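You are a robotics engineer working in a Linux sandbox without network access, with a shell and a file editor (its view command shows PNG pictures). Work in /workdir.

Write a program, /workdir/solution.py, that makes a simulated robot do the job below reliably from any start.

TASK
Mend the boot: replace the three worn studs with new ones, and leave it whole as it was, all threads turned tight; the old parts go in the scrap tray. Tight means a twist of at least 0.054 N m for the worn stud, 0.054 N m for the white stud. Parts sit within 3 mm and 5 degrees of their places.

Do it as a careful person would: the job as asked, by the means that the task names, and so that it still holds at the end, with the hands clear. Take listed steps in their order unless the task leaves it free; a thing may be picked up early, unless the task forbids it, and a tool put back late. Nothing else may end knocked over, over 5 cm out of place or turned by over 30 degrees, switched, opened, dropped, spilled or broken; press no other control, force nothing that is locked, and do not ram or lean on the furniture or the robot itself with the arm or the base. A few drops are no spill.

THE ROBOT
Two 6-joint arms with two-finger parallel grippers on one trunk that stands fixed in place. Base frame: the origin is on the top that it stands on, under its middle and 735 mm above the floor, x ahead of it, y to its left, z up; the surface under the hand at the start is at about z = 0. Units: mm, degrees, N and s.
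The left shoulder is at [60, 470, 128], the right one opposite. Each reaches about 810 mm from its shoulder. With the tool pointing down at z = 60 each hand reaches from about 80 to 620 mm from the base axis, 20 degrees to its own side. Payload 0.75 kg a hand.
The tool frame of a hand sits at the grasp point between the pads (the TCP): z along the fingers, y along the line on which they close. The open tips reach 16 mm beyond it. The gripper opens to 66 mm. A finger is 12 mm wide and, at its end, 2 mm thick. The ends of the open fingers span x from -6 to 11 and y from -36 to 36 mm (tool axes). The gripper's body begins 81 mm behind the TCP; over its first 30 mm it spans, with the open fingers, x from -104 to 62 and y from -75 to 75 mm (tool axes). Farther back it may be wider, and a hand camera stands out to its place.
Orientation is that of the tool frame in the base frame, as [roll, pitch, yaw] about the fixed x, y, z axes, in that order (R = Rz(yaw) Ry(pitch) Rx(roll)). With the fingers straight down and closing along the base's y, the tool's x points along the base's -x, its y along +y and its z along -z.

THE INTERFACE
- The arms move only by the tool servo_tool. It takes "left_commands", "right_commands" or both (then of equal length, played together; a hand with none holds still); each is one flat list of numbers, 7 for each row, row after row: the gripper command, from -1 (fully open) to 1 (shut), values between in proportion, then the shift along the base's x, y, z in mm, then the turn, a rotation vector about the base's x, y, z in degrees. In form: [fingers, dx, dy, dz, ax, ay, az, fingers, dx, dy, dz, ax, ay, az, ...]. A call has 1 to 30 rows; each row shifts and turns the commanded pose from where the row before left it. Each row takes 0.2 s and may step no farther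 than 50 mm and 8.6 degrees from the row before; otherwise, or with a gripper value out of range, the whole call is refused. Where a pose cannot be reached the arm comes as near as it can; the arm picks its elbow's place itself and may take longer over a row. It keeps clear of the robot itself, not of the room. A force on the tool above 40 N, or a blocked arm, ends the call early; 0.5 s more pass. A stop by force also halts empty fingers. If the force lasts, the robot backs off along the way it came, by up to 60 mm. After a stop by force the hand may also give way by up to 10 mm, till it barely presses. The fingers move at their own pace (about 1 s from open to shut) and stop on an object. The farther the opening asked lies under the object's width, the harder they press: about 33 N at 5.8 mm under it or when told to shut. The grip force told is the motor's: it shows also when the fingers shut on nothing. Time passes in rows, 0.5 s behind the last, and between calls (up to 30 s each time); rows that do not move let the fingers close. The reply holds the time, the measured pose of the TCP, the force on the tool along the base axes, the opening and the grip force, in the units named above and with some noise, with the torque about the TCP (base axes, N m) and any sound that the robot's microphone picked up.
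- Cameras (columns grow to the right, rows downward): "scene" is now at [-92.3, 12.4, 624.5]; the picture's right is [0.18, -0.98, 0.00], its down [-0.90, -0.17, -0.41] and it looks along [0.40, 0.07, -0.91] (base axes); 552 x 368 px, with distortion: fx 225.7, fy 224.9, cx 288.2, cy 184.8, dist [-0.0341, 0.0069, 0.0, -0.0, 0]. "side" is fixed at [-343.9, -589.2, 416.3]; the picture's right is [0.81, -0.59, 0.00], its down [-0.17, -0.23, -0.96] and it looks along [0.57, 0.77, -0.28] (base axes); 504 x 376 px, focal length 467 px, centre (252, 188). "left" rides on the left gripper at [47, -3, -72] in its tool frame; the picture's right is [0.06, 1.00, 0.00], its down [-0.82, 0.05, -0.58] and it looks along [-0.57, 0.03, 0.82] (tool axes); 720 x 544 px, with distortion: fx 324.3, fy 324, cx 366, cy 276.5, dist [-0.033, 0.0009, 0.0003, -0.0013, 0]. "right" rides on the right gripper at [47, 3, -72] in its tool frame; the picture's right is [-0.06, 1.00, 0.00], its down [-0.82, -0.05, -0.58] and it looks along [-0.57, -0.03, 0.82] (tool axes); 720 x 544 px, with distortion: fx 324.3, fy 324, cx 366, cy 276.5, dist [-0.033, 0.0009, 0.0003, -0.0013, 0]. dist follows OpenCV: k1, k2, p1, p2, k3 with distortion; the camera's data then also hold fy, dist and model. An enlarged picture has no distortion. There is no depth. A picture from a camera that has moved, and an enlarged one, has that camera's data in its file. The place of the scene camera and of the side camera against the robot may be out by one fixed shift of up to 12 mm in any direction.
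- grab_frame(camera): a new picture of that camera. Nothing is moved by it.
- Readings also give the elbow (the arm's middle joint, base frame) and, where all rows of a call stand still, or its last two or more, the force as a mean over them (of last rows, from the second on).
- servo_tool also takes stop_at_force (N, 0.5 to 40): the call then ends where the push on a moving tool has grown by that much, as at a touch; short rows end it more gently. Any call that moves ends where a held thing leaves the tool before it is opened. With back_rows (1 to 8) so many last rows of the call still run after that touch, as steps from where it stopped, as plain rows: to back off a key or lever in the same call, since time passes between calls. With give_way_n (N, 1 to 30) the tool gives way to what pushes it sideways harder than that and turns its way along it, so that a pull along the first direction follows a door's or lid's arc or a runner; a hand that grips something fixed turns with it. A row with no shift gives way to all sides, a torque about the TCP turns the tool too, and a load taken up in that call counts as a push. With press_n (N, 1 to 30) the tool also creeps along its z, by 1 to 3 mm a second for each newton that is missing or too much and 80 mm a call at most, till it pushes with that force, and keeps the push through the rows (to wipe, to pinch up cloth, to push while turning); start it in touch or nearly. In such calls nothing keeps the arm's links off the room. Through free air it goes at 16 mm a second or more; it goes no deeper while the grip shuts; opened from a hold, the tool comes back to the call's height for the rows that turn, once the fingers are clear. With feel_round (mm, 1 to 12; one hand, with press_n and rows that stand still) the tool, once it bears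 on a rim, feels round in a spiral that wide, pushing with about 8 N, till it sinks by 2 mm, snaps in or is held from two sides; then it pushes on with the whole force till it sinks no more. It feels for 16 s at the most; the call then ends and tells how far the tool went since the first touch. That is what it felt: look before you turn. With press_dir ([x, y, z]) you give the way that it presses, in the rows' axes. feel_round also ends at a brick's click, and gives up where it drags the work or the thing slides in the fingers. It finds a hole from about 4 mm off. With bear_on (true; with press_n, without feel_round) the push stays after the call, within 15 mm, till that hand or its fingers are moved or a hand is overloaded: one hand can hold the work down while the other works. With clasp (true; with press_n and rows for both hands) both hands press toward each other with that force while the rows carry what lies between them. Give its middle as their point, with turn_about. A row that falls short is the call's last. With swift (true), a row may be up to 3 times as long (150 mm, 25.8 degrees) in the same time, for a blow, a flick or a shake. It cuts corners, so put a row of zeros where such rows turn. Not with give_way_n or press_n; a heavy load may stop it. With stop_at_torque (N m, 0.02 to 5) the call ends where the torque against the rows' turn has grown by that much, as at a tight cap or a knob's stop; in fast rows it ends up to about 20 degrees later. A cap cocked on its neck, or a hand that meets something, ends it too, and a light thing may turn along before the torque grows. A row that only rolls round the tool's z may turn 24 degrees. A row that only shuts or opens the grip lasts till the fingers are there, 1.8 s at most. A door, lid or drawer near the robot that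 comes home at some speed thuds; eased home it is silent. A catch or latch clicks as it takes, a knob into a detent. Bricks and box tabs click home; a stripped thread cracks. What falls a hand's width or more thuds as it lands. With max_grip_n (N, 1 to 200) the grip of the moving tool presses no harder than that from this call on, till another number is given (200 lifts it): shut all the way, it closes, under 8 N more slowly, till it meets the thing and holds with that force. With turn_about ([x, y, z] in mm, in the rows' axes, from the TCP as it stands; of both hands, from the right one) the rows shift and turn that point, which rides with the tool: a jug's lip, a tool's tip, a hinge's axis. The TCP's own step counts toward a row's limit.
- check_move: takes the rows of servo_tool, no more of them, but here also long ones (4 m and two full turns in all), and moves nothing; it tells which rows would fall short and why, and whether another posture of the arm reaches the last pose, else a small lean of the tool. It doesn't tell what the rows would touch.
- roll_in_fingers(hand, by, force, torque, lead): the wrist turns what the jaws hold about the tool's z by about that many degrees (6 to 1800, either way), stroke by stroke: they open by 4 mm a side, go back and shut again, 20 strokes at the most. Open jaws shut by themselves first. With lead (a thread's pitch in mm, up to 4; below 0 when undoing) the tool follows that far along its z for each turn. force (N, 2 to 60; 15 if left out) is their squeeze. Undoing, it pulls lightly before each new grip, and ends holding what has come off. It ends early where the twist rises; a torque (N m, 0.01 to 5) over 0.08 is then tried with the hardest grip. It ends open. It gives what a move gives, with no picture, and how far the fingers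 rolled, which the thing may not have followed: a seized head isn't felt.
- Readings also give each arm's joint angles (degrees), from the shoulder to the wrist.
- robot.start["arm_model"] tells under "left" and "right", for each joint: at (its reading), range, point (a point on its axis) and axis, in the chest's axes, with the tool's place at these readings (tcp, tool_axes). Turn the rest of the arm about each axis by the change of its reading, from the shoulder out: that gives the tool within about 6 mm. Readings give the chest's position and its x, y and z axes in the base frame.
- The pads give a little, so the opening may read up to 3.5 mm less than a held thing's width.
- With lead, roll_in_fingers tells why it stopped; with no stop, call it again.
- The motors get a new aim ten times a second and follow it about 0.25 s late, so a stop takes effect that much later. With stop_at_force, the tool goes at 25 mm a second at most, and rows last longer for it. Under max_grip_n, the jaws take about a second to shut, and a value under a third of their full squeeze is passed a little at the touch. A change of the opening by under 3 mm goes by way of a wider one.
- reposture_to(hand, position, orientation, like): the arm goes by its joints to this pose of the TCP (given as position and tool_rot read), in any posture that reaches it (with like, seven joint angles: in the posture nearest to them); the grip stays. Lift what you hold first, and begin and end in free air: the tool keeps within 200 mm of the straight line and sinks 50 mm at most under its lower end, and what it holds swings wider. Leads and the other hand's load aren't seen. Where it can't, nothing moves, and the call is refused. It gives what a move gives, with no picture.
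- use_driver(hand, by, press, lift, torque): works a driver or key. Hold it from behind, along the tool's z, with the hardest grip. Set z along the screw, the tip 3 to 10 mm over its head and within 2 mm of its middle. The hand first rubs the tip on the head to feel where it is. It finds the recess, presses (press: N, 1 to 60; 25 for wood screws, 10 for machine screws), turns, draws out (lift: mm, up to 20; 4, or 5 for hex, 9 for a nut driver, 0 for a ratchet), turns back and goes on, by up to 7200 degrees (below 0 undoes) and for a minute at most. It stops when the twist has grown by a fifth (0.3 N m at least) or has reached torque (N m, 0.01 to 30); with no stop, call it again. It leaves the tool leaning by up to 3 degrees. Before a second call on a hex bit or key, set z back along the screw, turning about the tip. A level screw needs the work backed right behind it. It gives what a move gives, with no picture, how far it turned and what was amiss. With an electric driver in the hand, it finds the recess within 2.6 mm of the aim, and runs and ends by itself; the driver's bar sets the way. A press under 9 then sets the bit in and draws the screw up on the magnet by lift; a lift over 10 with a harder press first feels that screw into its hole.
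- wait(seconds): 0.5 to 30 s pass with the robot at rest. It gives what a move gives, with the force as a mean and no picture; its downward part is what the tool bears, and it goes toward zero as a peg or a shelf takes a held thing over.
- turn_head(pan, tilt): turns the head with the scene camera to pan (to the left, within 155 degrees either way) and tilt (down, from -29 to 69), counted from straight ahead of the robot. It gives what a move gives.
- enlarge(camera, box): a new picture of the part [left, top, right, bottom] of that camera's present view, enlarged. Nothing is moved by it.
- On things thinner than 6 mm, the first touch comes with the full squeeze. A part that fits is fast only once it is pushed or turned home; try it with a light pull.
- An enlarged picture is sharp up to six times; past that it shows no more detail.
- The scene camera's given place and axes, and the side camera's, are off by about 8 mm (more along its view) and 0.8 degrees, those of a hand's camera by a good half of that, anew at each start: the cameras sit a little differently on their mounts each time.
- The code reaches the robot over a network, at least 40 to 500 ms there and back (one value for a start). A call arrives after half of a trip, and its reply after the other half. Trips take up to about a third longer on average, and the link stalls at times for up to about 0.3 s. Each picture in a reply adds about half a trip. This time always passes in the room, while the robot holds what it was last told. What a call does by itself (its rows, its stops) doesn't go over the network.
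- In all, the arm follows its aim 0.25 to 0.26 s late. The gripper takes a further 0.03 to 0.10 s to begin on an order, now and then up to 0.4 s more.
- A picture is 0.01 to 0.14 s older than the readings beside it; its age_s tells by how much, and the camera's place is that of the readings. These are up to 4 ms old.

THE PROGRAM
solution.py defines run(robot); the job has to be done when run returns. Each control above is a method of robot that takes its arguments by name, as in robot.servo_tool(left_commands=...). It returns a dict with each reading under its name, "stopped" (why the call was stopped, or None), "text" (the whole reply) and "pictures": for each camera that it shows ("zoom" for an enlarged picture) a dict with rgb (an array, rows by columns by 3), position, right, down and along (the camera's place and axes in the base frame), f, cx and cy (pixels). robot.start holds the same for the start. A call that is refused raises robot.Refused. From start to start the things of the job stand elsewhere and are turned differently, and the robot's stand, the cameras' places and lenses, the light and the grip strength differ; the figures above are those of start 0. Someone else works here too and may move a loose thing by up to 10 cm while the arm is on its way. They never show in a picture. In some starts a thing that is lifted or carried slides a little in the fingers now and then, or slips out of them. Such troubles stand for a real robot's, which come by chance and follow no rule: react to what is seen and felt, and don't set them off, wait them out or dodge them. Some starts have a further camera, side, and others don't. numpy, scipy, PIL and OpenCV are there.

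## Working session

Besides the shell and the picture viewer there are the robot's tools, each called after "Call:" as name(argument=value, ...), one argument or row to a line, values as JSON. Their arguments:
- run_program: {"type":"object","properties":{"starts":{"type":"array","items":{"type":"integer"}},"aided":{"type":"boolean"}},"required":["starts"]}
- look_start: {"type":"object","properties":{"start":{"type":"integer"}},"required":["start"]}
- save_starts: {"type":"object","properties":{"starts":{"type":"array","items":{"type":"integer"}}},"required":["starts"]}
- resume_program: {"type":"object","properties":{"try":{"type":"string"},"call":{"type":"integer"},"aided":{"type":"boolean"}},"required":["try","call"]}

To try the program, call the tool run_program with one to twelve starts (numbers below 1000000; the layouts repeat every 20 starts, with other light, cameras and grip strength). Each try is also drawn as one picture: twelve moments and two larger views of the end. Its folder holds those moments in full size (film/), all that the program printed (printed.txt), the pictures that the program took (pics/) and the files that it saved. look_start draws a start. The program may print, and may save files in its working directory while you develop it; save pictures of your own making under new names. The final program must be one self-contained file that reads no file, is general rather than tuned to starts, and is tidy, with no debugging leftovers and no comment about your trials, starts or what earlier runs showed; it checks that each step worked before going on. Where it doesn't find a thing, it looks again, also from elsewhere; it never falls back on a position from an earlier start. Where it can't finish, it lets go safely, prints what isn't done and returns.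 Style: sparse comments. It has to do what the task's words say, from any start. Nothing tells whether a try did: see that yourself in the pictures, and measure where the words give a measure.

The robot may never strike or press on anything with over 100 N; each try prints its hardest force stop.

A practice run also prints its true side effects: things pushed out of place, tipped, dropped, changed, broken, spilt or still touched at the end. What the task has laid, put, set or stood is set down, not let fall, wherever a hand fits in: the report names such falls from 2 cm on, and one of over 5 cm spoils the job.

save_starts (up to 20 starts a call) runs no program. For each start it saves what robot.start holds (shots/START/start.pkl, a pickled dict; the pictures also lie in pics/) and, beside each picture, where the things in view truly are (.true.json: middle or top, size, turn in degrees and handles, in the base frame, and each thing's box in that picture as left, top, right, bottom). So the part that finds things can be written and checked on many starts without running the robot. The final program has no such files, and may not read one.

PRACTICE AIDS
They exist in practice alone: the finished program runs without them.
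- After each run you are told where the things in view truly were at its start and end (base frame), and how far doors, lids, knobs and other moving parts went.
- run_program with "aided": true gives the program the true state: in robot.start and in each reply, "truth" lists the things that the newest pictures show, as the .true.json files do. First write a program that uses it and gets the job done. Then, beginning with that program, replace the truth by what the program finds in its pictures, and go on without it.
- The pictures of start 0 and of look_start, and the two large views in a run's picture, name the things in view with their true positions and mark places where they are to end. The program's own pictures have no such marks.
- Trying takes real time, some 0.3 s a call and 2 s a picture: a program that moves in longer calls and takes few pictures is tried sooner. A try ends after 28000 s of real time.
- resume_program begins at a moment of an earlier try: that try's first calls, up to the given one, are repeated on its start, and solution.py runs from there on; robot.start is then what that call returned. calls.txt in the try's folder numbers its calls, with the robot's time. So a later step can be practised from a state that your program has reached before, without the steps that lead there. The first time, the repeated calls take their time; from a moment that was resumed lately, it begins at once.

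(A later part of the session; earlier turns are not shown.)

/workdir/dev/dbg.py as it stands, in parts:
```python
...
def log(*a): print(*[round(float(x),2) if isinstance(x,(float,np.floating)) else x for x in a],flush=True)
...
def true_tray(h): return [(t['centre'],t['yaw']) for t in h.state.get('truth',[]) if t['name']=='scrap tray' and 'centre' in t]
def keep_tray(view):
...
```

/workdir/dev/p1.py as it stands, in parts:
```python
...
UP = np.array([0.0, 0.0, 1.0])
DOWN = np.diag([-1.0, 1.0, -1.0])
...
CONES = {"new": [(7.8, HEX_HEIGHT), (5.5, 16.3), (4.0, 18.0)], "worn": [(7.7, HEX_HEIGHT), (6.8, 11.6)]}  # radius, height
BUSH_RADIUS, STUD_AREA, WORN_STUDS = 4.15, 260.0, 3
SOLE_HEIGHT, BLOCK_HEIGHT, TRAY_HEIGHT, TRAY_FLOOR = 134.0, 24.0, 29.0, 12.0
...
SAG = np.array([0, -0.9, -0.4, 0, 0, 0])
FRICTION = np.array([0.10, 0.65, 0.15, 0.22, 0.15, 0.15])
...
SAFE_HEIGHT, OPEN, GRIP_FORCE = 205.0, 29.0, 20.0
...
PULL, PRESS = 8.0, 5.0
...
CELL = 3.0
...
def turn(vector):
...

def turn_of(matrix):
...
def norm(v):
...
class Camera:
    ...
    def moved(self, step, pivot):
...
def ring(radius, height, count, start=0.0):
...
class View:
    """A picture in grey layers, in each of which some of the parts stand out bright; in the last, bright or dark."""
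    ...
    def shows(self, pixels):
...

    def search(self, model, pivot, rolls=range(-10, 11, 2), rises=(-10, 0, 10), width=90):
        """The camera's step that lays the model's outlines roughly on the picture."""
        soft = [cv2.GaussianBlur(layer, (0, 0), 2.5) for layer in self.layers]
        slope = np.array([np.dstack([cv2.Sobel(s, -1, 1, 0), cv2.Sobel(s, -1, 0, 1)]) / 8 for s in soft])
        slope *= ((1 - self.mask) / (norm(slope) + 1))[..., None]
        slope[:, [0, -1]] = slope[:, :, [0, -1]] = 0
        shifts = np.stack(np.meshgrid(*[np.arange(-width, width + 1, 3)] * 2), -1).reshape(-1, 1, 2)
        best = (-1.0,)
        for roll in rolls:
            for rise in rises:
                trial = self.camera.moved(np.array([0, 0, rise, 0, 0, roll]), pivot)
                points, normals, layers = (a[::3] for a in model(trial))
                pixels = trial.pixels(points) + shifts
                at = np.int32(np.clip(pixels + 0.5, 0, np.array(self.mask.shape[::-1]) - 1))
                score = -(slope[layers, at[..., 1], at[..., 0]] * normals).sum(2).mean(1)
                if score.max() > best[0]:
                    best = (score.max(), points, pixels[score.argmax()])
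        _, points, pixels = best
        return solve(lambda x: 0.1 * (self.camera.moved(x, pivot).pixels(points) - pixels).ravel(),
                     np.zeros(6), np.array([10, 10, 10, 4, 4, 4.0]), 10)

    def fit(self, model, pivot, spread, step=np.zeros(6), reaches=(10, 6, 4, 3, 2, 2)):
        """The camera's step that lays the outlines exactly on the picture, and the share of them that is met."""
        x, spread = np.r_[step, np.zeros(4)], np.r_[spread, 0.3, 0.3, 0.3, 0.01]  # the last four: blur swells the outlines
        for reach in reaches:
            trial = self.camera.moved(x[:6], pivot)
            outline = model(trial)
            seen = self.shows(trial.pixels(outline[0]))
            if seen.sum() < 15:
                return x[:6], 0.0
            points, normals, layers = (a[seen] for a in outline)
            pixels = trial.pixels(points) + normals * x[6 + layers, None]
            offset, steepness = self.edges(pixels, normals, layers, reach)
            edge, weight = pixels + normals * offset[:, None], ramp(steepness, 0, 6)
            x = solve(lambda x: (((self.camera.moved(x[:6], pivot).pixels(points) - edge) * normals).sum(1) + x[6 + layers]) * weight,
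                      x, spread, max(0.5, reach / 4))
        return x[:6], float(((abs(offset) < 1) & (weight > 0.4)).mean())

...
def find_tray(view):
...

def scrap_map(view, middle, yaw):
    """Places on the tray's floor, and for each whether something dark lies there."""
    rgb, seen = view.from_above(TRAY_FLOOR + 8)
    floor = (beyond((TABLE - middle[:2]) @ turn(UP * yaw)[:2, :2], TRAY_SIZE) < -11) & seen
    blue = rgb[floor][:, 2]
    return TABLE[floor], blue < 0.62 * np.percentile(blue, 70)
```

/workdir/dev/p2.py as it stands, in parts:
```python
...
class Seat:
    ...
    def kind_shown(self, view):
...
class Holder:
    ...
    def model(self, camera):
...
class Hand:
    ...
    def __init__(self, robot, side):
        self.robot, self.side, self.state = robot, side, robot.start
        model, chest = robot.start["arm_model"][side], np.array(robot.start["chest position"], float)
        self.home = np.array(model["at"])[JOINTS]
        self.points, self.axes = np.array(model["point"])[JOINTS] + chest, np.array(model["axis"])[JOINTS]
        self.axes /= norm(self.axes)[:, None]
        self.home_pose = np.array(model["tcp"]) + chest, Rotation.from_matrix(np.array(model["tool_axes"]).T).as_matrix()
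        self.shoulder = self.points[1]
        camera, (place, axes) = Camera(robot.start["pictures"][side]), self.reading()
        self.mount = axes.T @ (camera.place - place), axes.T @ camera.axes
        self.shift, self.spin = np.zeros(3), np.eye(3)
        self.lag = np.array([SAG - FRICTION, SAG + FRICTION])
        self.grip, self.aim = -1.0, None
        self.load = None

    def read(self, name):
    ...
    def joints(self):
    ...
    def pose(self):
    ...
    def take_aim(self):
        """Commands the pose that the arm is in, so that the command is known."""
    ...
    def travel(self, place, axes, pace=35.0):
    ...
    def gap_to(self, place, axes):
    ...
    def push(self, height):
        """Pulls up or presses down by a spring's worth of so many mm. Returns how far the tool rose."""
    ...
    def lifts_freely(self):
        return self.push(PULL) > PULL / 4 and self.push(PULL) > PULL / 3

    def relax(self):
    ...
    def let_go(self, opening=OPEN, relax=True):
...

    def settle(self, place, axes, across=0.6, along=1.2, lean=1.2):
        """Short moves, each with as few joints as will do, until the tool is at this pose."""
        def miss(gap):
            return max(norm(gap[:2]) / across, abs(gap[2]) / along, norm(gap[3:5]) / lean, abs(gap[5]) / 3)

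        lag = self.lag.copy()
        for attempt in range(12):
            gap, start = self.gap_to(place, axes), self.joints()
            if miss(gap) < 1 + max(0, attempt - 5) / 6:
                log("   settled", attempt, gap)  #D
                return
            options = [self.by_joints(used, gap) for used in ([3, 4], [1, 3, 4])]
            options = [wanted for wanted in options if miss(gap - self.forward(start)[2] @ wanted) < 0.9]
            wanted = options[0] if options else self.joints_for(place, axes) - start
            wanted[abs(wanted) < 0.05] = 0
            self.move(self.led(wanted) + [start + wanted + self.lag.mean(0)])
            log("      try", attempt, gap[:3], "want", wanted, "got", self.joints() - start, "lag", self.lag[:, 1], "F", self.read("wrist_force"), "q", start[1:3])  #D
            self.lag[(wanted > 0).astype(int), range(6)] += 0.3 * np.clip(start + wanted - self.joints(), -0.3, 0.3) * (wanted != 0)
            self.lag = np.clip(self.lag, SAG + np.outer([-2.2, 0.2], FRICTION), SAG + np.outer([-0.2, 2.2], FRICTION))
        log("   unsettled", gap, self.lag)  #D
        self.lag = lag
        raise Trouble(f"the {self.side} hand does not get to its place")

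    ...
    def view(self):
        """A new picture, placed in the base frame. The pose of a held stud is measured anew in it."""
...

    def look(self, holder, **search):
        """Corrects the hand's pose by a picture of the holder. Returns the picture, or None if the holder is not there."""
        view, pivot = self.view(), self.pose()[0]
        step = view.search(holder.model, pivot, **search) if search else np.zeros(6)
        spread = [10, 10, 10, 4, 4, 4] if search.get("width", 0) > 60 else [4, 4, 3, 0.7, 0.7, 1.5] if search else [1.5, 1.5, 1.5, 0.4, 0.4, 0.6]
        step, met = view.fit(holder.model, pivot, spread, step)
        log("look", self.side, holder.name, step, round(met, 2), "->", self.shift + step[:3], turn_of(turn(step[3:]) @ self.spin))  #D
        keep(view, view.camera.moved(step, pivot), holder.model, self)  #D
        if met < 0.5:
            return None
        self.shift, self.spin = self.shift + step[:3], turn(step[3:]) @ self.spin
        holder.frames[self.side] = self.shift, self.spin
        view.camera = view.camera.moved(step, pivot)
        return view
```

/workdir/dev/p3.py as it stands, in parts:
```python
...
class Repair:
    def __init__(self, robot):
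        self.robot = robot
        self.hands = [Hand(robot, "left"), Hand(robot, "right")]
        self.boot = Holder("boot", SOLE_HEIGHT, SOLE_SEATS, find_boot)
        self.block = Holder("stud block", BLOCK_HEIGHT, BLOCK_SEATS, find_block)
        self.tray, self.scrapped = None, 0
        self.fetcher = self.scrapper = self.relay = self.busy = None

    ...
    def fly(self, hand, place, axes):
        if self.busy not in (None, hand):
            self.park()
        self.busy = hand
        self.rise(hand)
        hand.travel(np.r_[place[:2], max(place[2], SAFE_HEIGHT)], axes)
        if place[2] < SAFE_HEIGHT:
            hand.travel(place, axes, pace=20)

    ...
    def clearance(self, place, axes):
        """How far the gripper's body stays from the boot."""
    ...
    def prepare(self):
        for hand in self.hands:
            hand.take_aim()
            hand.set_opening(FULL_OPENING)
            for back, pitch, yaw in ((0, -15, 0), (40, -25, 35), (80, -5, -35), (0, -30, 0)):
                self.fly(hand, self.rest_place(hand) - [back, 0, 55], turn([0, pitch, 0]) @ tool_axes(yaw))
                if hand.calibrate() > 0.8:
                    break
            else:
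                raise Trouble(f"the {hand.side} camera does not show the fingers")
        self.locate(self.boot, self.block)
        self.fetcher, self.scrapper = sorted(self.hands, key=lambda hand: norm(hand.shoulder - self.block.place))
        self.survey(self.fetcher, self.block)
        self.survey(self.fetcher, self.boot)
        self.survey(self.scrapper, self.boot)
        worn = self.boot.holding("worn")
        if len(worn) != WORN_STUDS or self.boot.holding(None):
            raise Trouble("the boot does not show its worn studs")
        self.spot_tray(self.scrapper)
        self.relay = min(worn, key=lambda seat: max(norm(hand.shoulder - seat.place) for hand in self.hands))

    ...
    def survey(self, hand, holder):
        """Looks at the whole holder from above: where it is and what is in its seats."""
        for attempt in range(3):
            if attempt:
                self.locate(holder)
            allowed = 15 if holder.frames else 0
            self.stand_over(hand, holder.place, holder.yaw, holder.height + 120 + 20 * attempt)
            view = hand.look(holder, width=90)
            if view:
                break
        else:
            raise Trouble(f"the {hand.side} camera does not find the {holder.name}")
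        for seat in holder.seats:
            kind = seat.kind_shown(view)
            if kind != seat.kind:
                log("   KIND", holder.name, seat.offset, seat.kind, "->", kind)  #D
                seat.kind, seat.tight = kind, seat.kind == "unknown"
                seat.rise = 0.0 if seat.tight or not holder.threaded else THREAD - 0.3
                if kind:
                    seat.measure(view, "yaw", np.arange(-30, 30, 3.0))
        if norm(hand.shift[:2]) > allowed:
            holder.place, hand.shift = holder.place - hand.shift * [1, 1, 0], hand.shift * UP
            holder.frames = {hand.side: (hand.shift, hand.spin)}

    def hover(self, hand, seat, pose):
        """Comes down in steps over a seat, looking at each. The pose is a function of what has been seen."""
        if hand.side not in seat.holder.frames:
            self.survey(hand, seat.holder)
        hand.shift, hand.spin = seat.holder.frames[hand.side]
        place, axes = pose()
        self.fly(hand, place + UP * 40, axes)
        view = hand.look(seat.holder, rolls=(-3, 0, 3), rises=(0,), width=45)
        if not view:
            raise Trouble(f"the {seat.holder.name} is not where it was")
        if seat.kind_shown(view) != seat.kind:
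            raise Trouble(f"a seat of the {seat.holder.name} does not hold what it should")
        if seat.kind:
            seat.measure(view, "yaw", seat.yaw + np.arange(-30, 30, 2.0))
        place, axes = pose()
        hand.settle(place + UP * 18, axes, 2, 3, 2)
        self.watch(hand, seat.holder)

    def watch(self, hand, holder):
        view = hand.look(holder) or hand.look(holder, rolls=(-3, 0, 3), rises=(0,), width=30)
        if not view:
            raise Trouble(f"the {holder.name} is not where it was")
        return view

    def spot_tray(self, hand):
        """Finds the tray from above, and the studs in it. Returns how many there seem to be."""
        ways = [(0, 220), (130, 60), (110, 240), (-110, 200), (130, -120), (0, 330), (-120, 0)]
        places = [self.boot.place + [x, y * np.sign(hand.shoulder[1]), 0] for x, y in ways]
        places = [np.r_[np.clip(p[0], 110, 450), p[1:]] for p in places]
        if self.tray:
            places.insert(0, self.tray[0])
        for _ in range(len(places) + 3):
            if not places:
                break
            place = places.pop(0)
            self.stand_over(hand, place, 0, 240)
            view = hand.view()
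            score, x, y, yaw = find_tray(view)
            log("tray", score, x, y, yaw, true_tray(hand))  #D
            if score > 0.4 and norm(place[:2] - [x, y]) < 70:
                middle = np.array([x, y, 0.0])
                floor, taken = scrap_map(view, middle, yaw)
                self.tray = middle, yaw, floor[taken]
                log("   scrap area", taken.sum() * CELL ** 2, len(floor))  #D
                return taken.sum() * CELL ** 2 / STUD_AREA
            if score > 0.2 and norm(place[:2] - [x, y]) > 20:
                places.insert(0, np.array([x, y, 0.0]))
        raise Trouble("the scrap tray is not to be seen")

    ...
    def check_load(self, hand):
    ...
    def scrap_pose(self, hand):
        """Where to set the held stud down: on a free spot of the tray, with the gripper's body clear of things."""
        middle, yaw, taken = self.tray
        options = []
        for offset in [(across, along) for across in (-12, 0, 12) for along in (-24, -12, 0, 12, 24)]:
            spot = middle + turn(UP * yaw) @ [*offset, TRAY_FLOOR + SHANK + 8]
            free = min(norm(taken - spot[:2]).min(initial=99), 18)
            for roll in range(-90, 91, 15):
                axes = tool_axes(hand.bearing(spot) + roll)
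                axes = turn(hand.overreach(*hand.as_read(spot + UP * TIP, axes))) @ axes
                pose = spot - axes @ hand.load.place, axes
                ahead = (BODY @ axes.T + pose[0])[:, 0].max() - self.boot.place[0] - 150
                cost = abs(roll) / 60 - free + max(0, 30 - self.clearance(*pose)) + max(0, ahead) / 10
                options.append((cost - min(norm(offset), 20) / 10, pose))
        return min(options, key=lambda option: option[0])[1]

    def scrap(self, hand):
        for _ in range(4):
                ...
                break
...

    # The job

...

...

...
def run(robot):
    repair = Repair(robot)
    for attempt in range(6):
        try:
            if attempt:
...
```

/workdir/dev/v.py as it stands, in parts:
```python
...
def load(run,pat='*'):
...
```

View /workdir/pics/a.png

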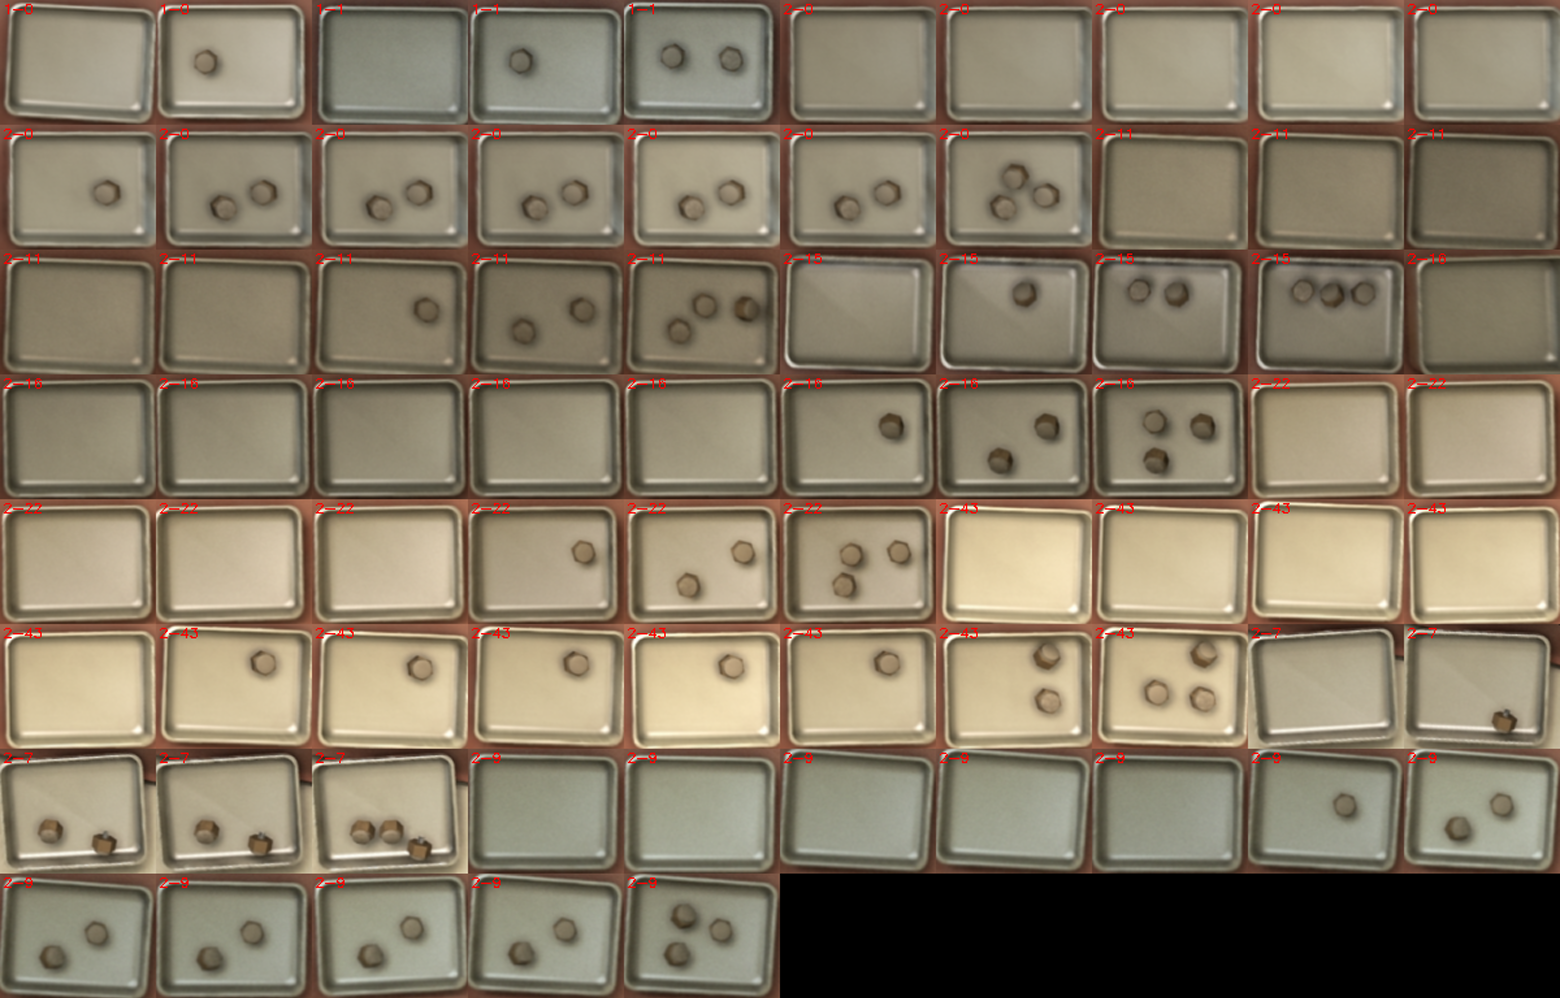

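```bash
cd /workdir/dev; cat > t32.py <<'E'
import pickle,cv2,numpy as np
from p1 import *
from v import sheet
from t31 import top,D
def scrap_in(view, middle, yaw):
    """The places of the studs that lie in the tray."""
    grid = np.mgrid[-36:37:1.5, -48:49:1.5, 0:1].reshape(3, -1).T
    spots = grid @ turn(UP * yaw).T + np.r_[middle[:2], TRAY_FLOOR + 8]
    rings = np.array([ring(radius, 0, 16) for radius in (6, 7.5, 9, 12.5, 14)])
    pixels = view.camera.pixels(spots[:, None, None] + rings)
    light = np.log(map_coordinates(view.rgb[..., 2] + 4, [pixels[..., 1], pixels[..., 0]], order=1, mode="nearest"))
    score = np.percentile(light[:, 3:].max(1) - light[:, :3].min(1), 25, axis=1) * view.shows(pixels[:, 0]).all(1)
    found = []
    while score.max() > 0.05:
        found.append((spots[score.argmax(), :2],score.max()))
        score[norm(spots[:, :2] - found[-1][0]) < 15] = 0
    return found
for j,p,(s,x,y,yaw) in D:
    f=scrap_in(View(Camera(p)),np.array([x,y]),yaw)
    print(j.split('/')[3][2:].replace('_start','-'),[round(float(a[1]),2) for a in f][:6],end=' | ')
E
python3 t32.py
```

```text
1-0 [0.1, 0.07, 0.07, 0.06, 0.05] | 1-0 [0.5, 0.1, 0.09, 0.09, 0.08, 0.05] | 1-1 [0.06, 0.06, 0.06] | 1-1 [0.48, 0.13, 0.09, 0.05] | 1-1 [0.56, 0.47, 0.09, 0.07, 0.05] | 2-0 [0.08, 0.08, 0.06] | 2-0 [0.07, 0.07, 0.06] | 2-0 [0.08, 0.07, 0.07, 0.06] | 2-0 [0.1] | 2-0 [0.08, 0.05] | 2-0 [0.38, 0.08, 0.06] | 2-0 [0.41, 0.37, 0.07] | 2-0 [0.42, 0.38, 0.05] | 2-0 [0.43, 0.4, 0.07, 0.06] | 2-0 [0.41, 0.39, 0.06, 0.06, 0.05] | 2-0 [0.43, 0.41, 0.07, 0.05] | 2-0 [0.38, 0.32, 0.32, 0.06, 0.05] | 2-11 [0.14, 0.11, 0.11, 0.09, 0.07, 0.06] | 2-11 [0.15, 0.14, 0.11, 0.1, 0.08, 0.08] | 2-11 [0.16, 0.12, 0.09, 0.05] | 2-11 [0.13, 0.09, 0.09, 0.07] | 2-11 [0.13, 0.09, 0.09, 0.08, 0.07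, 0.06] | 2-11 [0.47, 0.15, 0.12, 0.08, 0.06] | 2-11 [0.47, 0.46, 0.14, 0.1, 0.08, 0.06] | 2-11 [0.47, 0.46, 0.45, 0.15, 0.11, 0.09] | 2-15 [0.07, 0.05, 0.05, 0.05, 0.05] | 2-15 [0.6, 0.11, 0.08] | 2-15 [0.57, 0.43, 0.1, 0.06, 0.05] | 2-15 [0.57, 0.51, 0.35, 0.17, 0.11, 0.09] | 2-16 [0.07] | 2-16 [0.06, 0.06, 0.05, 0.05] | 2-16 [0.09, 0.06] | 2-16 [0.08, 0.07] | 2-16 [0.09, 0.06] | 2-16 [0.08] | 2-16 [0.74, 0.1, 0.06, 0.06] | 2-16 [0.81, 0.74, 0.08, 0.06] | 2-16 [0.83, 0.76, 0.51, 0.08, 0.05] | 2-22 [0.1, 0.09, 0.08, 0.08, 0.07, 0.06] | 2-22 [0.1, 0.09, 0.08, 0.07, 0.06, 0.06] | 2-22 [0.1, 0.09, 0.08, 0.07, 0.07, 0.07] | 2-22 [0.15, 0.12, 0.11, 0.1, 0.08, 0.08] | 2-22 [0.11, 0.08, 0.08, 0.08, 0.07, 0.07] | 2-22 [0.64, 0.11, 0.1, 0.09, 0.09, 0.08] | 2-22 [0.62, 0.59, 0.1, 0.1, 0.1, 0.09] | 2-22 [0.66, 0.58, 0.49, 0.13, 0.1, 0.09] | 2-43 [0.15, 0.11, 0.09, 0.08, 0.05] | 2-43 [0.15, 0.11, 0.06] | 2-43 [] | 2-43 [0.08, 0.07] | 2-43 [0.06, 0.05, 0.05, 0.05] | 2-43 [0.48, 0.07] | 2-43 [0.48, 0.13, 0.09, 0.09, 0.05] | 2-43 [0.51, 0.06, 0.05] | 2-43 [0.47, 0.08, 0.07, 0.06, 0.06, 0.06] | 2-43 [0.53, 0.05, 0.05] | 2-43 [0.52, 0.46, 0.09, 0.07, 0.07, 0.06] | 2-43 [0.49, 0.47, 0.46] | 2-7 [0.18, 0.15, 0.14, 0.14, 0.14, 0.11] | 2-7 [0.91, 0.25, 0.24, 0.21, 0.16, 0.13] | 2-7 [0.9, 0.67, 0.29, 0.23, 0.21, 0.2] | 2-7 [0.92, 0.65, 0.25, 0.23, 0.21, 0.19] | 2-7 [0.7, 0.64, 0.55, 0.23, 0.22, 0.21] | 2-9 [0.1, 0.1, 0.07, 0.06, 0.06, 0.05] | 2-9 [0.13, 0.09, 0.08, 0.08, 0.07, 0.06] | 2-9 [0.13, 0.06, 0.06] | 2-9 [0.1, 0.08, 0.06] | 2-9 [0.15, 0.1, 0.09, 0.08, 0.07, 0.05] | 2-9 [0.54, 0.12, 0.07, 0.07, 0.05, 0.05] | 2-9 [0.59, 0.53, 0.11, 0.09, 0.05, 0.05] | 2-9 [0.57, 0.56, 0.17, 0.12, 0.11, 0.09] | 2-9 [0.58, 0.57, 0.15, 0.09, 0.09, 0.08] | 2-9 [0.57, 0.53, 0.09, 0.06, 0.05, 0.05] | 2-9 [0.58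, 0.54, 0.09, 0.07, 0.06] | 2-9 [0.57, 0.52, 0.48, 0.11, 0.09, 0.08] | 
```

```bash
cd /workdir/dev; sed -i 's/score = np.percentile(light\[:, 3:\].max(1) - light\[:, :3\].min(1), 25, axis=1)/score = np.percentile(np.minimum(light[:, 3:].max(1), np.percentile(light, 60)) - light[:, :3].min(1), 20, axis=1)/; s/> 0.05:/> 0.12:/' t32.py; python3 t32.py
```

```text
1-0 [] | 1-0 [0.48] | 1-1 [] | 1-1 [0.48] | 1-1 [0.55, 0.46] | 2-0 [] | 2-0 [] | 2-0 [] | 2-0 [] | 2-0 [] | 2-0 [0.36] | 2-0 [0.39, 0.35] | 2-0 [0.4, 0.36] | 2-0 [0.38, 0.37] | 2-0 [0.4, 0.36] | 2-0 [0.41, 0.36] | 2-0 [0.34, 0.32, 0.3] | 2-11 [0.14] | 2-11 [0.14, 0.12] | 2-11 [0.14] | 2-11 [] | 2-11 [] | 2-11 [0.46, 0.13] | 2-11 [0.45, 0.45] | 2-11 [0.45, 0.45, 0.45] | 2-15 [] | 2-15 [0.51] | 2-15 [0.46, 0.4] | 2-15 [0.52, 0.46, 0.34, 0.17] | 2-16 [] | 2-16 [] | 2-16 [] | 2-16 [] | 2-16 [] | 2-16 [] | 2-16 [0.7] | 2-16 [0.76, 0.69] | 2-16 [0.72, 0.7, 0.51] | 2-22 [] | 2-22 [] | 2-22 [] | 2-22 [] | 2-22 [] | 2-22 [0.59] | 2-22 [0.59, 0.56] | 2-22 [0.59, 0.49, 0.45] | 2-43 [0.14] | 2-43 [0.15] | 2-43 [] | 2-43 [] | 2-43 [] | 2-43 [0.46] | 2-43 [0.47] | 2-43 [0.5] | 2-43 [0.45] | 2-43 [0.51] | 2-43 [0.45, 0.41] | 2-43 [0.45, 0.42, 0.42] | 2-7 [0.14, 0.14, 0.13] | 2-7 [0.83, 0.22, 0.21, 0.13, 0.13, 0.12] | 2-7 [0.81, 0.67, 0.19, 0.17, 0.16, 0.13] | 2-7 [0.9, 0.63, 0.18, 0.18, 0.17, 0.14] | 2-7 [0.68, 0.64, 0.47, 0.2, 0.15, 0.15] | 2-9 [] | 2-9 [0.12] | 2-9 [] | 2-9 [] | 2-9 [0.14] | 2-9 [0.5] | 2-9 [0.58, 0.51] | 2-9 [0.55, 0.52, 0.14] | 2-9 [0.55, 0.54] | 2-9 [0.57, 0.53] | 2-9 [0.57, 0.52] | 2-9 [0.56, 0.49, 0.48] | 
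```

```bash
cd /workdir/dev; mkdir -p bak; cp p1.py p2.py p3.py bak/; python3 - <<'E'
s=open('p1.py').read()
a=s.index('    def search(self'); b=s.index('    def fit(self')
s=s[:a]+'''    def search(self, model, pivot, width, rolls=(-3, 0, 3), rises=(0,)):
        """The camera's step, of up to so many mm, that lays the model's outlines roughly on the picture."""
        soft = [cv2.GaussianBlur(layer, (0, 0), 2.5) for layer in self.layers]
        slope = np.array([np.dstack([cv2.Sobel(s, -1, 1, 0), cv2.Sobel(s, -1, 0, 1)]) / 8 for s in soft])
        slope *= ((1 - self.mask) / (norm(slope) + 1))[..., None]
        slope[:, [0, -1]] = slope[:, :, [0, -1]] = 0
        steps = np.arange(-width, width + 0.1, 1 + width / 60)
        shifts = np.stack(np.meshgrid(steps, steps, [0]), -1).reshape(-1, 1, 3)
        best = (-1.0,)
        for roll in rolls:
            for rise in rises:
                trial = self.camera.moved(np.array([0, 0, rise, 0, 0, roll]), pivot)
                points, normals, layers = (a[::3] for a in model(trial))
                at = np.int32(np.clip(trial.pixels(points - shifts) + 0.5, 0, np.array(self.mask.shape[::-1]) - 1))
                score = -(slope[layers, at[..., 1], at[..., 0]] * normals).sum(2).mean(1)
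                if score.max() > best[0]:
                    best = score.max(), np.r_[shifts[score.argmax(), 0] + UP * rise, 0, 0, roll]
        return best[1]

'''+s[b:]
a=s.index('\n\n\n\ndef scrap_map')
s=s[:a]+'''

def scrap_in(view, middle, yaw):
    """The places of the studs in the tray: dark rings on its plain floor."""
    grid = np.mgrid[-36:37:1.5, -48:49:1.5, 0:1].reshape(3, -1).T
    spots = grid @ turn(UP * yaw).T + np.r_[middle[:2], TRAY_FLOOR + 8]
    pixels = view.camera.pixels(spots[:, None, None] + [ring(radius, 0, 16) for radius in (6, 7.5, 9, 12.5, 14)])
    light = np.log(map_coordinates(view.rgb[..., 2] + 4, [pixels[..., 1], pixels[..., 0]], order=1, mode="nearest"))
    contrast = np.minimum(light[:, 3:].max(1), np.percentile(light, 60)) - light[:, :3].min(1)
    score = np.percentile(contrast, 20, axis=1) * view.shows(pixels[:, 0]).all(1)
    found = []
    while score.max() > 0.23:
        found.append(spots[score.argmax(), :2])
        score[norm(spots[:, :2] - found[-1]) < 15] = 0
    return np.reshape(found, (-1, 2))
'''
s=s.replace("BUSH_RADIUS, STUD_AREA, WORN_STUDS = 4.15, 260.0, 3","BUSH_RADIUS, WORN_STUDS = 4.15, 3")
open('p1.py','w').write(s)

s=open('p2.py').read()
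a=s.index('    def look(self'); b=s.index('        log("look"')
s=s[:a]+'''    def look(self, holder, width=0):
        """Corrects the hand's pose, by up to so many mm, from a picture of the holder. Returns the picture if it is there."""
        view, pivot = self.view(), self.pose()[0]
        if width > 30:
            step, spread = view.search(holder.model, pivot, width, range(-10, 11, 2), (-10, 0, 10)), [10, 10, 10, 4, 4, 4]
        elif width:
            step, spread = view.search(holder.model, pivot, width), [4, 4, 3, 0.7, 0.7, 1.5]
        else:
            step, spread = np.zeros(6), [1.5, 1.5, 1.5, 0.4, 0.4, 0.6]
        step, met = view.fit(holder.model, pivot, spread, step)
'''+s[b:]
open('p2.py','w').write(s)
E
cat > t33.py <<'E'
import pickle,json,glob,time,sys
from p3 import *
import p1,p2,p3
d='/workdir/runs/022_start9/'
calls=[l.split() for l in open(d+'calls.txt')]
for ck,prior in (('ck12','ck11'),('ck13','ck12')):
    rep=pickle.load(open(d+ck+'.pkl','rb')); old=pickle.load(open(d+prior+'.pkl','rb'))
    h=rep.hands[0]; t=h.state['time']
    n=[int(c[0]) for c in calls if c[3]=='grab_frame' and float(c[1])>=t][0]
    j=d+f'pics/{n:03d}_left.json'; p=json.load(open(j)); p['rgb']=cv2.imread(j[:-4]+'png')[...,::-1].copy()
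    class R:
        def grab_frame(self,camera): return {'pictures':{camera:p}}
    h.robot=R(); rng=np.random.default_rng(0)
    for k in range(8):
        h.shift,h.spin=old.boot.frames['left']; h.shift=h.shift+rng.normal(size=3)*[4,4,1.5]*(k>0)
        t0=time.time(); v=h.look(rep.boot,15); print(time.time()-t0, v and rep.boot.seats[4].kind_shown(v))
E
cd /tmp && PYTHONPATH=/workdir/dev python3 /workdir/dev/t33.py | grep -v "load\|pic"
```

```text
Traceback (most recent call last):
  File "/workdir/dev/t33.py", line 2, in <module>
    from p3 import *
  File "/workdir/dev/p3.py", line 1, in <module>
    from p2 import *  #D
    ^^^^^^^^^^^^^^^^
  File "/workdir/dev/p2.py", line 1, in <module>
    from p1 import *  #D
    ^^^^^^^^^^^^^^^^
  File "/workdir/dev/p1.py", line 2, in <module>
    import cv2
ModuleNotFoundError: No module named 'cv2'
```

```bash
echo $PYTHONPATH; mkdir -p /workdir/dev/scratch; cd /workdir/dev/scratch && python3 ../t33.py | grep -v "load\|pic"
```

```text
  File "/workdir/dev/scratch/../t33.py", line 10, in <module>
    j=d+f'pics/{n:03d}_left.json'; p=json.load(open(j)); p['rgb']=cv2.imread(j[:-4]+'png')[...,::-1].copy()
                                               ~~~~^^^
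FileNotFoundError: [Errno 2] No such file or directory: '/workdir/runs/022_start9/pics/419_left.json'
```

```bash
cd /workdir/runs/022_start9; ls pics | grep png | tail -14 | tr '\n' ' '; grep -n grab calls.txt | tail -14 | tr '\n' ' '; sed -n 415,421p calls.txt
```

```text
413_right.png 423_right.png 429_right.png 433_right.png 453_left.png 455_left.png 460_left.png 469_left.png 474_left.png 477_left.png 482_left.png 486_left.png 491_left.png 494_left.png 365:365 639.4 s grab_frame 375:375 655.9 s grab_frame 381:381 665.2 s grab_frame 385:385 670.3 s grab_frame 404:404 703.7 s grab_frame 406:406 706.1 s grab_frame 410:410 711.4 s grab_frame 419:419 727.3 s grab_frame 424:424 733.2 s grab_frame 427:427 737.7 s grab_frame 432:432 743.6 s grab_frame 435:435 748.0 s grab_frame 440:440 754.0 s grab_frame 443:443 758.3 s grab_frame 415 721.3 s servo_tool
416 722.8 s servo_tool
417 725.7 s servo_tool
418 727.1 s servo_tool
419 727.3 s grab_frame
420 728.4 s reposture_to
421 729.7 s servo_tool
```

```bash
cd /workdir/dev; python3 - <<'E'
s=open('t33.py').read()
s=s.replace("j=d+f'pics/{n:03d}_left.json'","j=d+f'pics/{n+50:03d}_left.json'")
open('t33.py','w').write(s)
E
cd scratch && python3 ../t33.py | grep -v "load\|pic"
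```

```text
look left boot [ 4.56  2.02 -0.82 -0.05  0.12 -1.4 ] 0.83 -> [ 6.68 -0.88  0.11] [ 2.36 -2.96  0.01]
   colour [-21.5  98. ] None [-0.12 -0.12 -0.17] [ 0.43  0.23 -0.51] -0.27
0.15121102333068848 None
look left boot [ 4.08  4.05 -1.15  0.06  0.12 -1.37] 0.84 -> [ 6.62 -1.    0.32] [ 2.46 -2.95  0.04]
   colour [-21.5  98. ] None [-0.12 -0.12 -0.17] [ 0.43  0.23 -0.51] -0.27
0.12681365013122559 None
look left boot [-0.33 -1.53 -0.28 -0.28  0.25 -1.49] 0.82 -> [ 7.01 -0.64 -0.4 ] [ 2.12 -2.82 -0.07]
   colour [-21.5  98. ] None [-0.12 -0.12 -0.17] [ 0.44  0.23 -0.51] -0.28
0.12391543388366699 None
look left boot [ 9.35  4.37 -0.55  0.1  -0.02 -1.34] 0.85 -> [ 6.41 -1.03  0.44] [ 2.5  -3.1   0.07]
   colour [-21.5  98. ] None [-0.12 -0.12 -0.17] [ 0.41  0.21 -0.51] -0.29
0.12152361869812012 None
look left boot [13.56  2.91  1.1  -0.05 -0.13 -1.38] 0.84 -> [ 6.38 -0.87  0.17] [ 2.35 -3.2   0.04]
   colour [-21.5  98. ] None [-0.12 -0.12 -0.17] [ 0.41  0.21 -0.52] -0.29
0.12111306190490723 None
look left boot [ 7.36  4.14 -0.23  0.    0.04 -1.38] 0.84 -> [ 6.56 -0.94  0.23] [ 2.41 -3.03  0.04]
   colour [-21.5  98. ] None [-0.12 -0.12 -0.17] [ 0.43  0.23 -0.51] -0.27
0.12247157096862793 None
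look left boot [ 3.05 -2.   -0.9  -0.18  0.16 -1.45] 0.83 -> [ 6.82 -0.74 -0.16] [ 2.22 -2.92 -0.03]
   colour [-21.5  98. ] None [-0.12 -0.12 -0.17] [ 0.43  0.23 -0.51] -0.27
0.12408733367919922 None
look left boot [-0.75  4.63 -1.33 -0.02  0.27 -1.41] 0.83 -> [ 6.84 -0.93  0.14] [ 2.39 -2.81  0.01]
   colour [-21.5  98. ] None [-0.12 -0.12 -0.17] [ 0.44  0.23 -0.51] -0.29
0.12433695793151855 None
look left boot [ 5.93 -2.29 -0.66  0.19 -0.03 -2.43] 0.8 -> [ 6.44 -1.2   0.89] [ 2.48 -2.96  0.05]
   colour [-21.5  98. ] None [-0.14 -0.15 -0.2 ] [ 0.39  0.2  -0.5 ] -0.33
0.12753725051879883 None
look left boot [ 5.48 -0.22 -1.06  0.26 -0.01 -2.4 ] 0.8 -> [ 6.41 -1.27  1.03] [ 2.55 -2.94  0.07]
   colour [-21.5  98. ] None [-0.14 -0.14 -0.2 ] [ 0.39  0.2  -0.5 ] -0.34
0.12785911560058594 None
look left boot [ 1.11 -5.8  -0.24 -0.1   0.12 -2.54] 0.81 -> [ 6.84 -0.92  0.25] [ 2.19 -2.8  -0.07]
   colour [-21.5  98. ] None [-0.13 -0.15 -0.19] [ 0.4  0.2 -0.5] -0.31
0.1318190097808838 None
look left boot [10.8   0.12 -0.52  0.29 -0.13 -2.38] 0.8 -> [ 6.25 -1.28  1.09] [ 2.57 -3.06  0.09]
   colour [-21.5  98. ] None [-0.14 -0.15 -0.2 ] [ 0.39  0.2  -0.5 ] -0.34
0.13071966171264648 None
look left boot [ 8.77  0.14  1.88 -0.   -0.32  0.11] 0.53 -> [-0.02  0.36  1.56] [ 2.34 -3.19  2.6 ]
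   colour [-21.5  98. ] None [-0.18 -0.19 -0.21] [-0.12 -0.14 -0.2 ] -0.26
0.1325831413269043 worn
look left boot [ 8.76 -0.15 -0.1   0.23 -0.09 -2.41] 0.8 -> [ 6.34 -1.23  0.97] [ 2.52 -3.02  0.07]
   colour [-21.5  98. ] None [-0.14 -0.15 -0.2 ] [ 0.39  0.2  -0.5 ] -0.33
0.13062477111816406 None
look left boot [ 4.42 -6.32 -0.74  0.06  0.01 -2.48] 0.81 -> [ 6.58 -1.05  0.61] [ 2.35 -2.92  0.  ]
   colour [-21.5  98. ] None [-0.14 -0.15 -0.2 ] [ 0.4  0.2 -0.5] -0.33
0.12966156005859375 None
look left boot [-5.48  1.92 -0.54  0.    0.09  0.05] 0.55 -> [0.5  0.35 1.54] [ 2.36 -2.78  2.53]
   colour [-21.5  98. ] None [-0.19 -0.2  -0.21] [-0.13 -0.14 -0.2 ] -0.22
0.12982773780822754 worn
```

```bash
cd /workdir/dev; sed -i 's/def search(self, model, pivot, width, rolls=(-3, 0, 3), rises=(0,)):/def search(self, model, pivot, width, rolls=range(-4, 5), rises=(0,)):/' p1.py; sed -i 's/for k in range(8):/for k in range(40):/' t33.py; cd scratch && python3 ../t33.py | grep  "^0\.\|^1\." | awk '{print $2}' | sort | uniq -c;  python3 ../t33.py | grep  "^0\.\|^1\." | tail -1
```

```text
     79 None
      1 worn
0.16455960273742676 None
```

```bash
cd /workdir/dev; python3 - <<'E'
def rep(s,a,b):
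    assert s.count(a)==1,(a,s.count(a))
    return s.replace(a,b)
s=open('p2.py').read()
s=rep(s,"""        self.lag = np.array([SAG - FRICTION, SAG + FRICTION])
""","""        self.lag = np.array([SAG - FRICTION, SAG + FRICTION])  # of each joint behind its aim, going down and going up
        self.lags = {}
""")
s=rep(s,"""        return self.push(PULL) > PULL / 4 and self.push(PULL) > PULL / 3
""","""        rises = []
        while len(rises) < 4 and sum(rises) < PULL and min(rises, default=1) >= 1:
            rises.append(self.push(PULL))
        return min(rises) >= 1
""")
a=s.index("            self.lag[(wanted > 0).astype(int)"); b=s.index('        log("   unsettled"')
s=s[:a]+"            self.learn(wanted, start + wanted - self.joints())\n"+s[b:]
s=rep(s,"        self.lag = lag\n","        self.lag[:] = lag\n")
s=rep(s,"    def settle(self,","""    def learn(self, wanted, short):
        \"\"\"Corrects the joints' lag by how far they fell short of the wanted angles.\"\"\"
        change = 0.8 * np.clip(short, -1, 1) - 0.5 * np.clip(short, -0.2, 0.2)
        self.lag += change * np.array([wanted <= 0, wanted >= 0])
        middle = np.clip(self.lag.mean(0), SAG - 1.2, SAG + 1.2)
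        half = np.clip((self.lag[1] - self.lag[0]) / 2, 0.3 * FRICTION, FRICTION + 0.6)
        self.lag[:] = middle - half, middle + half

    def recall_lag(self, place):
        self.lag = self.lags.setdefault(round(norm((place - self.shoulder)[:2]) / 100), self.lag.copy())

    def settle(self,""")
s=rep(s,'''"lag", self.lag[:, 1], "F", self.read("wrist_force"), "q", start[1:3])''','''"lag", self.lag[:, [1, 2, 4]].T.ravel(), "q", start[1:3])''')
open('p2.py','w').write(s)

s=open('p3.py').read()
s=rep(s,"""        self.rise(hand)
        hand.travel(np.r_[place[:2], max""","""        self.rise(hand)
        hand.recall_lag(place)
        hand.travel(np.r_[place[:2], max""")
s=rep(s,"hand.look(holder, width=90)","hand.look(holder, 55)")
s=rep(s,"""        view = hand.look(seat.holder, rolls=(-3, 0, 3), rises=(0,), width=45)
""","""        hand.take_aim()
        view = hand.look(seat.holder, 16)
""")
s=rep(s,"hand.look(holder, rolls=(-3, 0, 3), rises=(0,), width=30)","hand.look(holder, 8)")
s=rep(s,'''"""Finds the tray from above, and the studs in it. Returns how many there seem to be."""''','''"""Finds the tray from above, and the studs in it."""''')
s=rep(s,"""                floor, taken = scrap_map(view, middle, yaw)
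                self.tray = middle, yaw, floor[taken]
                log("   scrap area", taken.sum() * CELL ** 2, len(floor))  #D
                return taken.sum() * CELL ** 2 / STUD_AREA
""","""                self.tray = middle, yaw, scrap_in(view, middle, yaw)
                log("   scrap count", len(self.tray[2]))  #D
                return
""")
s=rep(s,"free = min(norm(taken - spot[:2]).min(initial=99), 18)","free = min(norm(taken - spot[:2]).min(initial=99), 28)")
a=s.index("    def scrap(self, hand):"); b=s.index("    # The job")
s=s[:a]+'''    def set_down(self, hand, place, axes):
        hand.travel(place + UP * 12, axes, pace=12)
        hand.take_aim()
        hand.settle(place, axes, 3, 3, 4)
        hand.push(hand.gap_to(place, axes)[2] - 9)
        self.check_load(hand)
        hand.let_go(OPEN - 4, relax=False)

    def scrap(self, hand):
        for _ in range(3):
            place, axes = self.scrap_pose(hand)
            log("scrap", place, self.clearance(place, axes), turn_of(axes @ DOWN))  #D
            self.fly(hand, place + UP * 70, axes)
            self.check_load(hand)
            view = hand.view()
            score, x, y, _ = find_tray(view)
            log("   near tray", score, x, y, self.tray[0], true_tray(hand))  #D
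            keep_tray(view)  #D
            off = [x, y, 0] - self.tray[0]
            if score > 0.02 and norm(off) < 20:
                place += off / 2
                break
            self.spot_tray(hand)
        self.set_down(hand, place, axes)
        self.spot_tray(hand)

'''+s[b:]
s=rep(s,"self.tray, self.scrapped = None, 0\n        self.fetcher = self.scrapper = self.relay = self.busy = None","self.tray = self.fetcher = self.scrapper = self.relay = self.busy = None")
s=rep(s,"for attempt in range(6):\n        try:","for attempt in range(10):\n        try:")
open('p3.py','w').write(s)
E
cat > ../solution.py <<'E'
import sys; sys.path.insert(0,'/workdir/dev')
from p3 import *
E
python3 -c "import p3"
```

```text
(no output)
```

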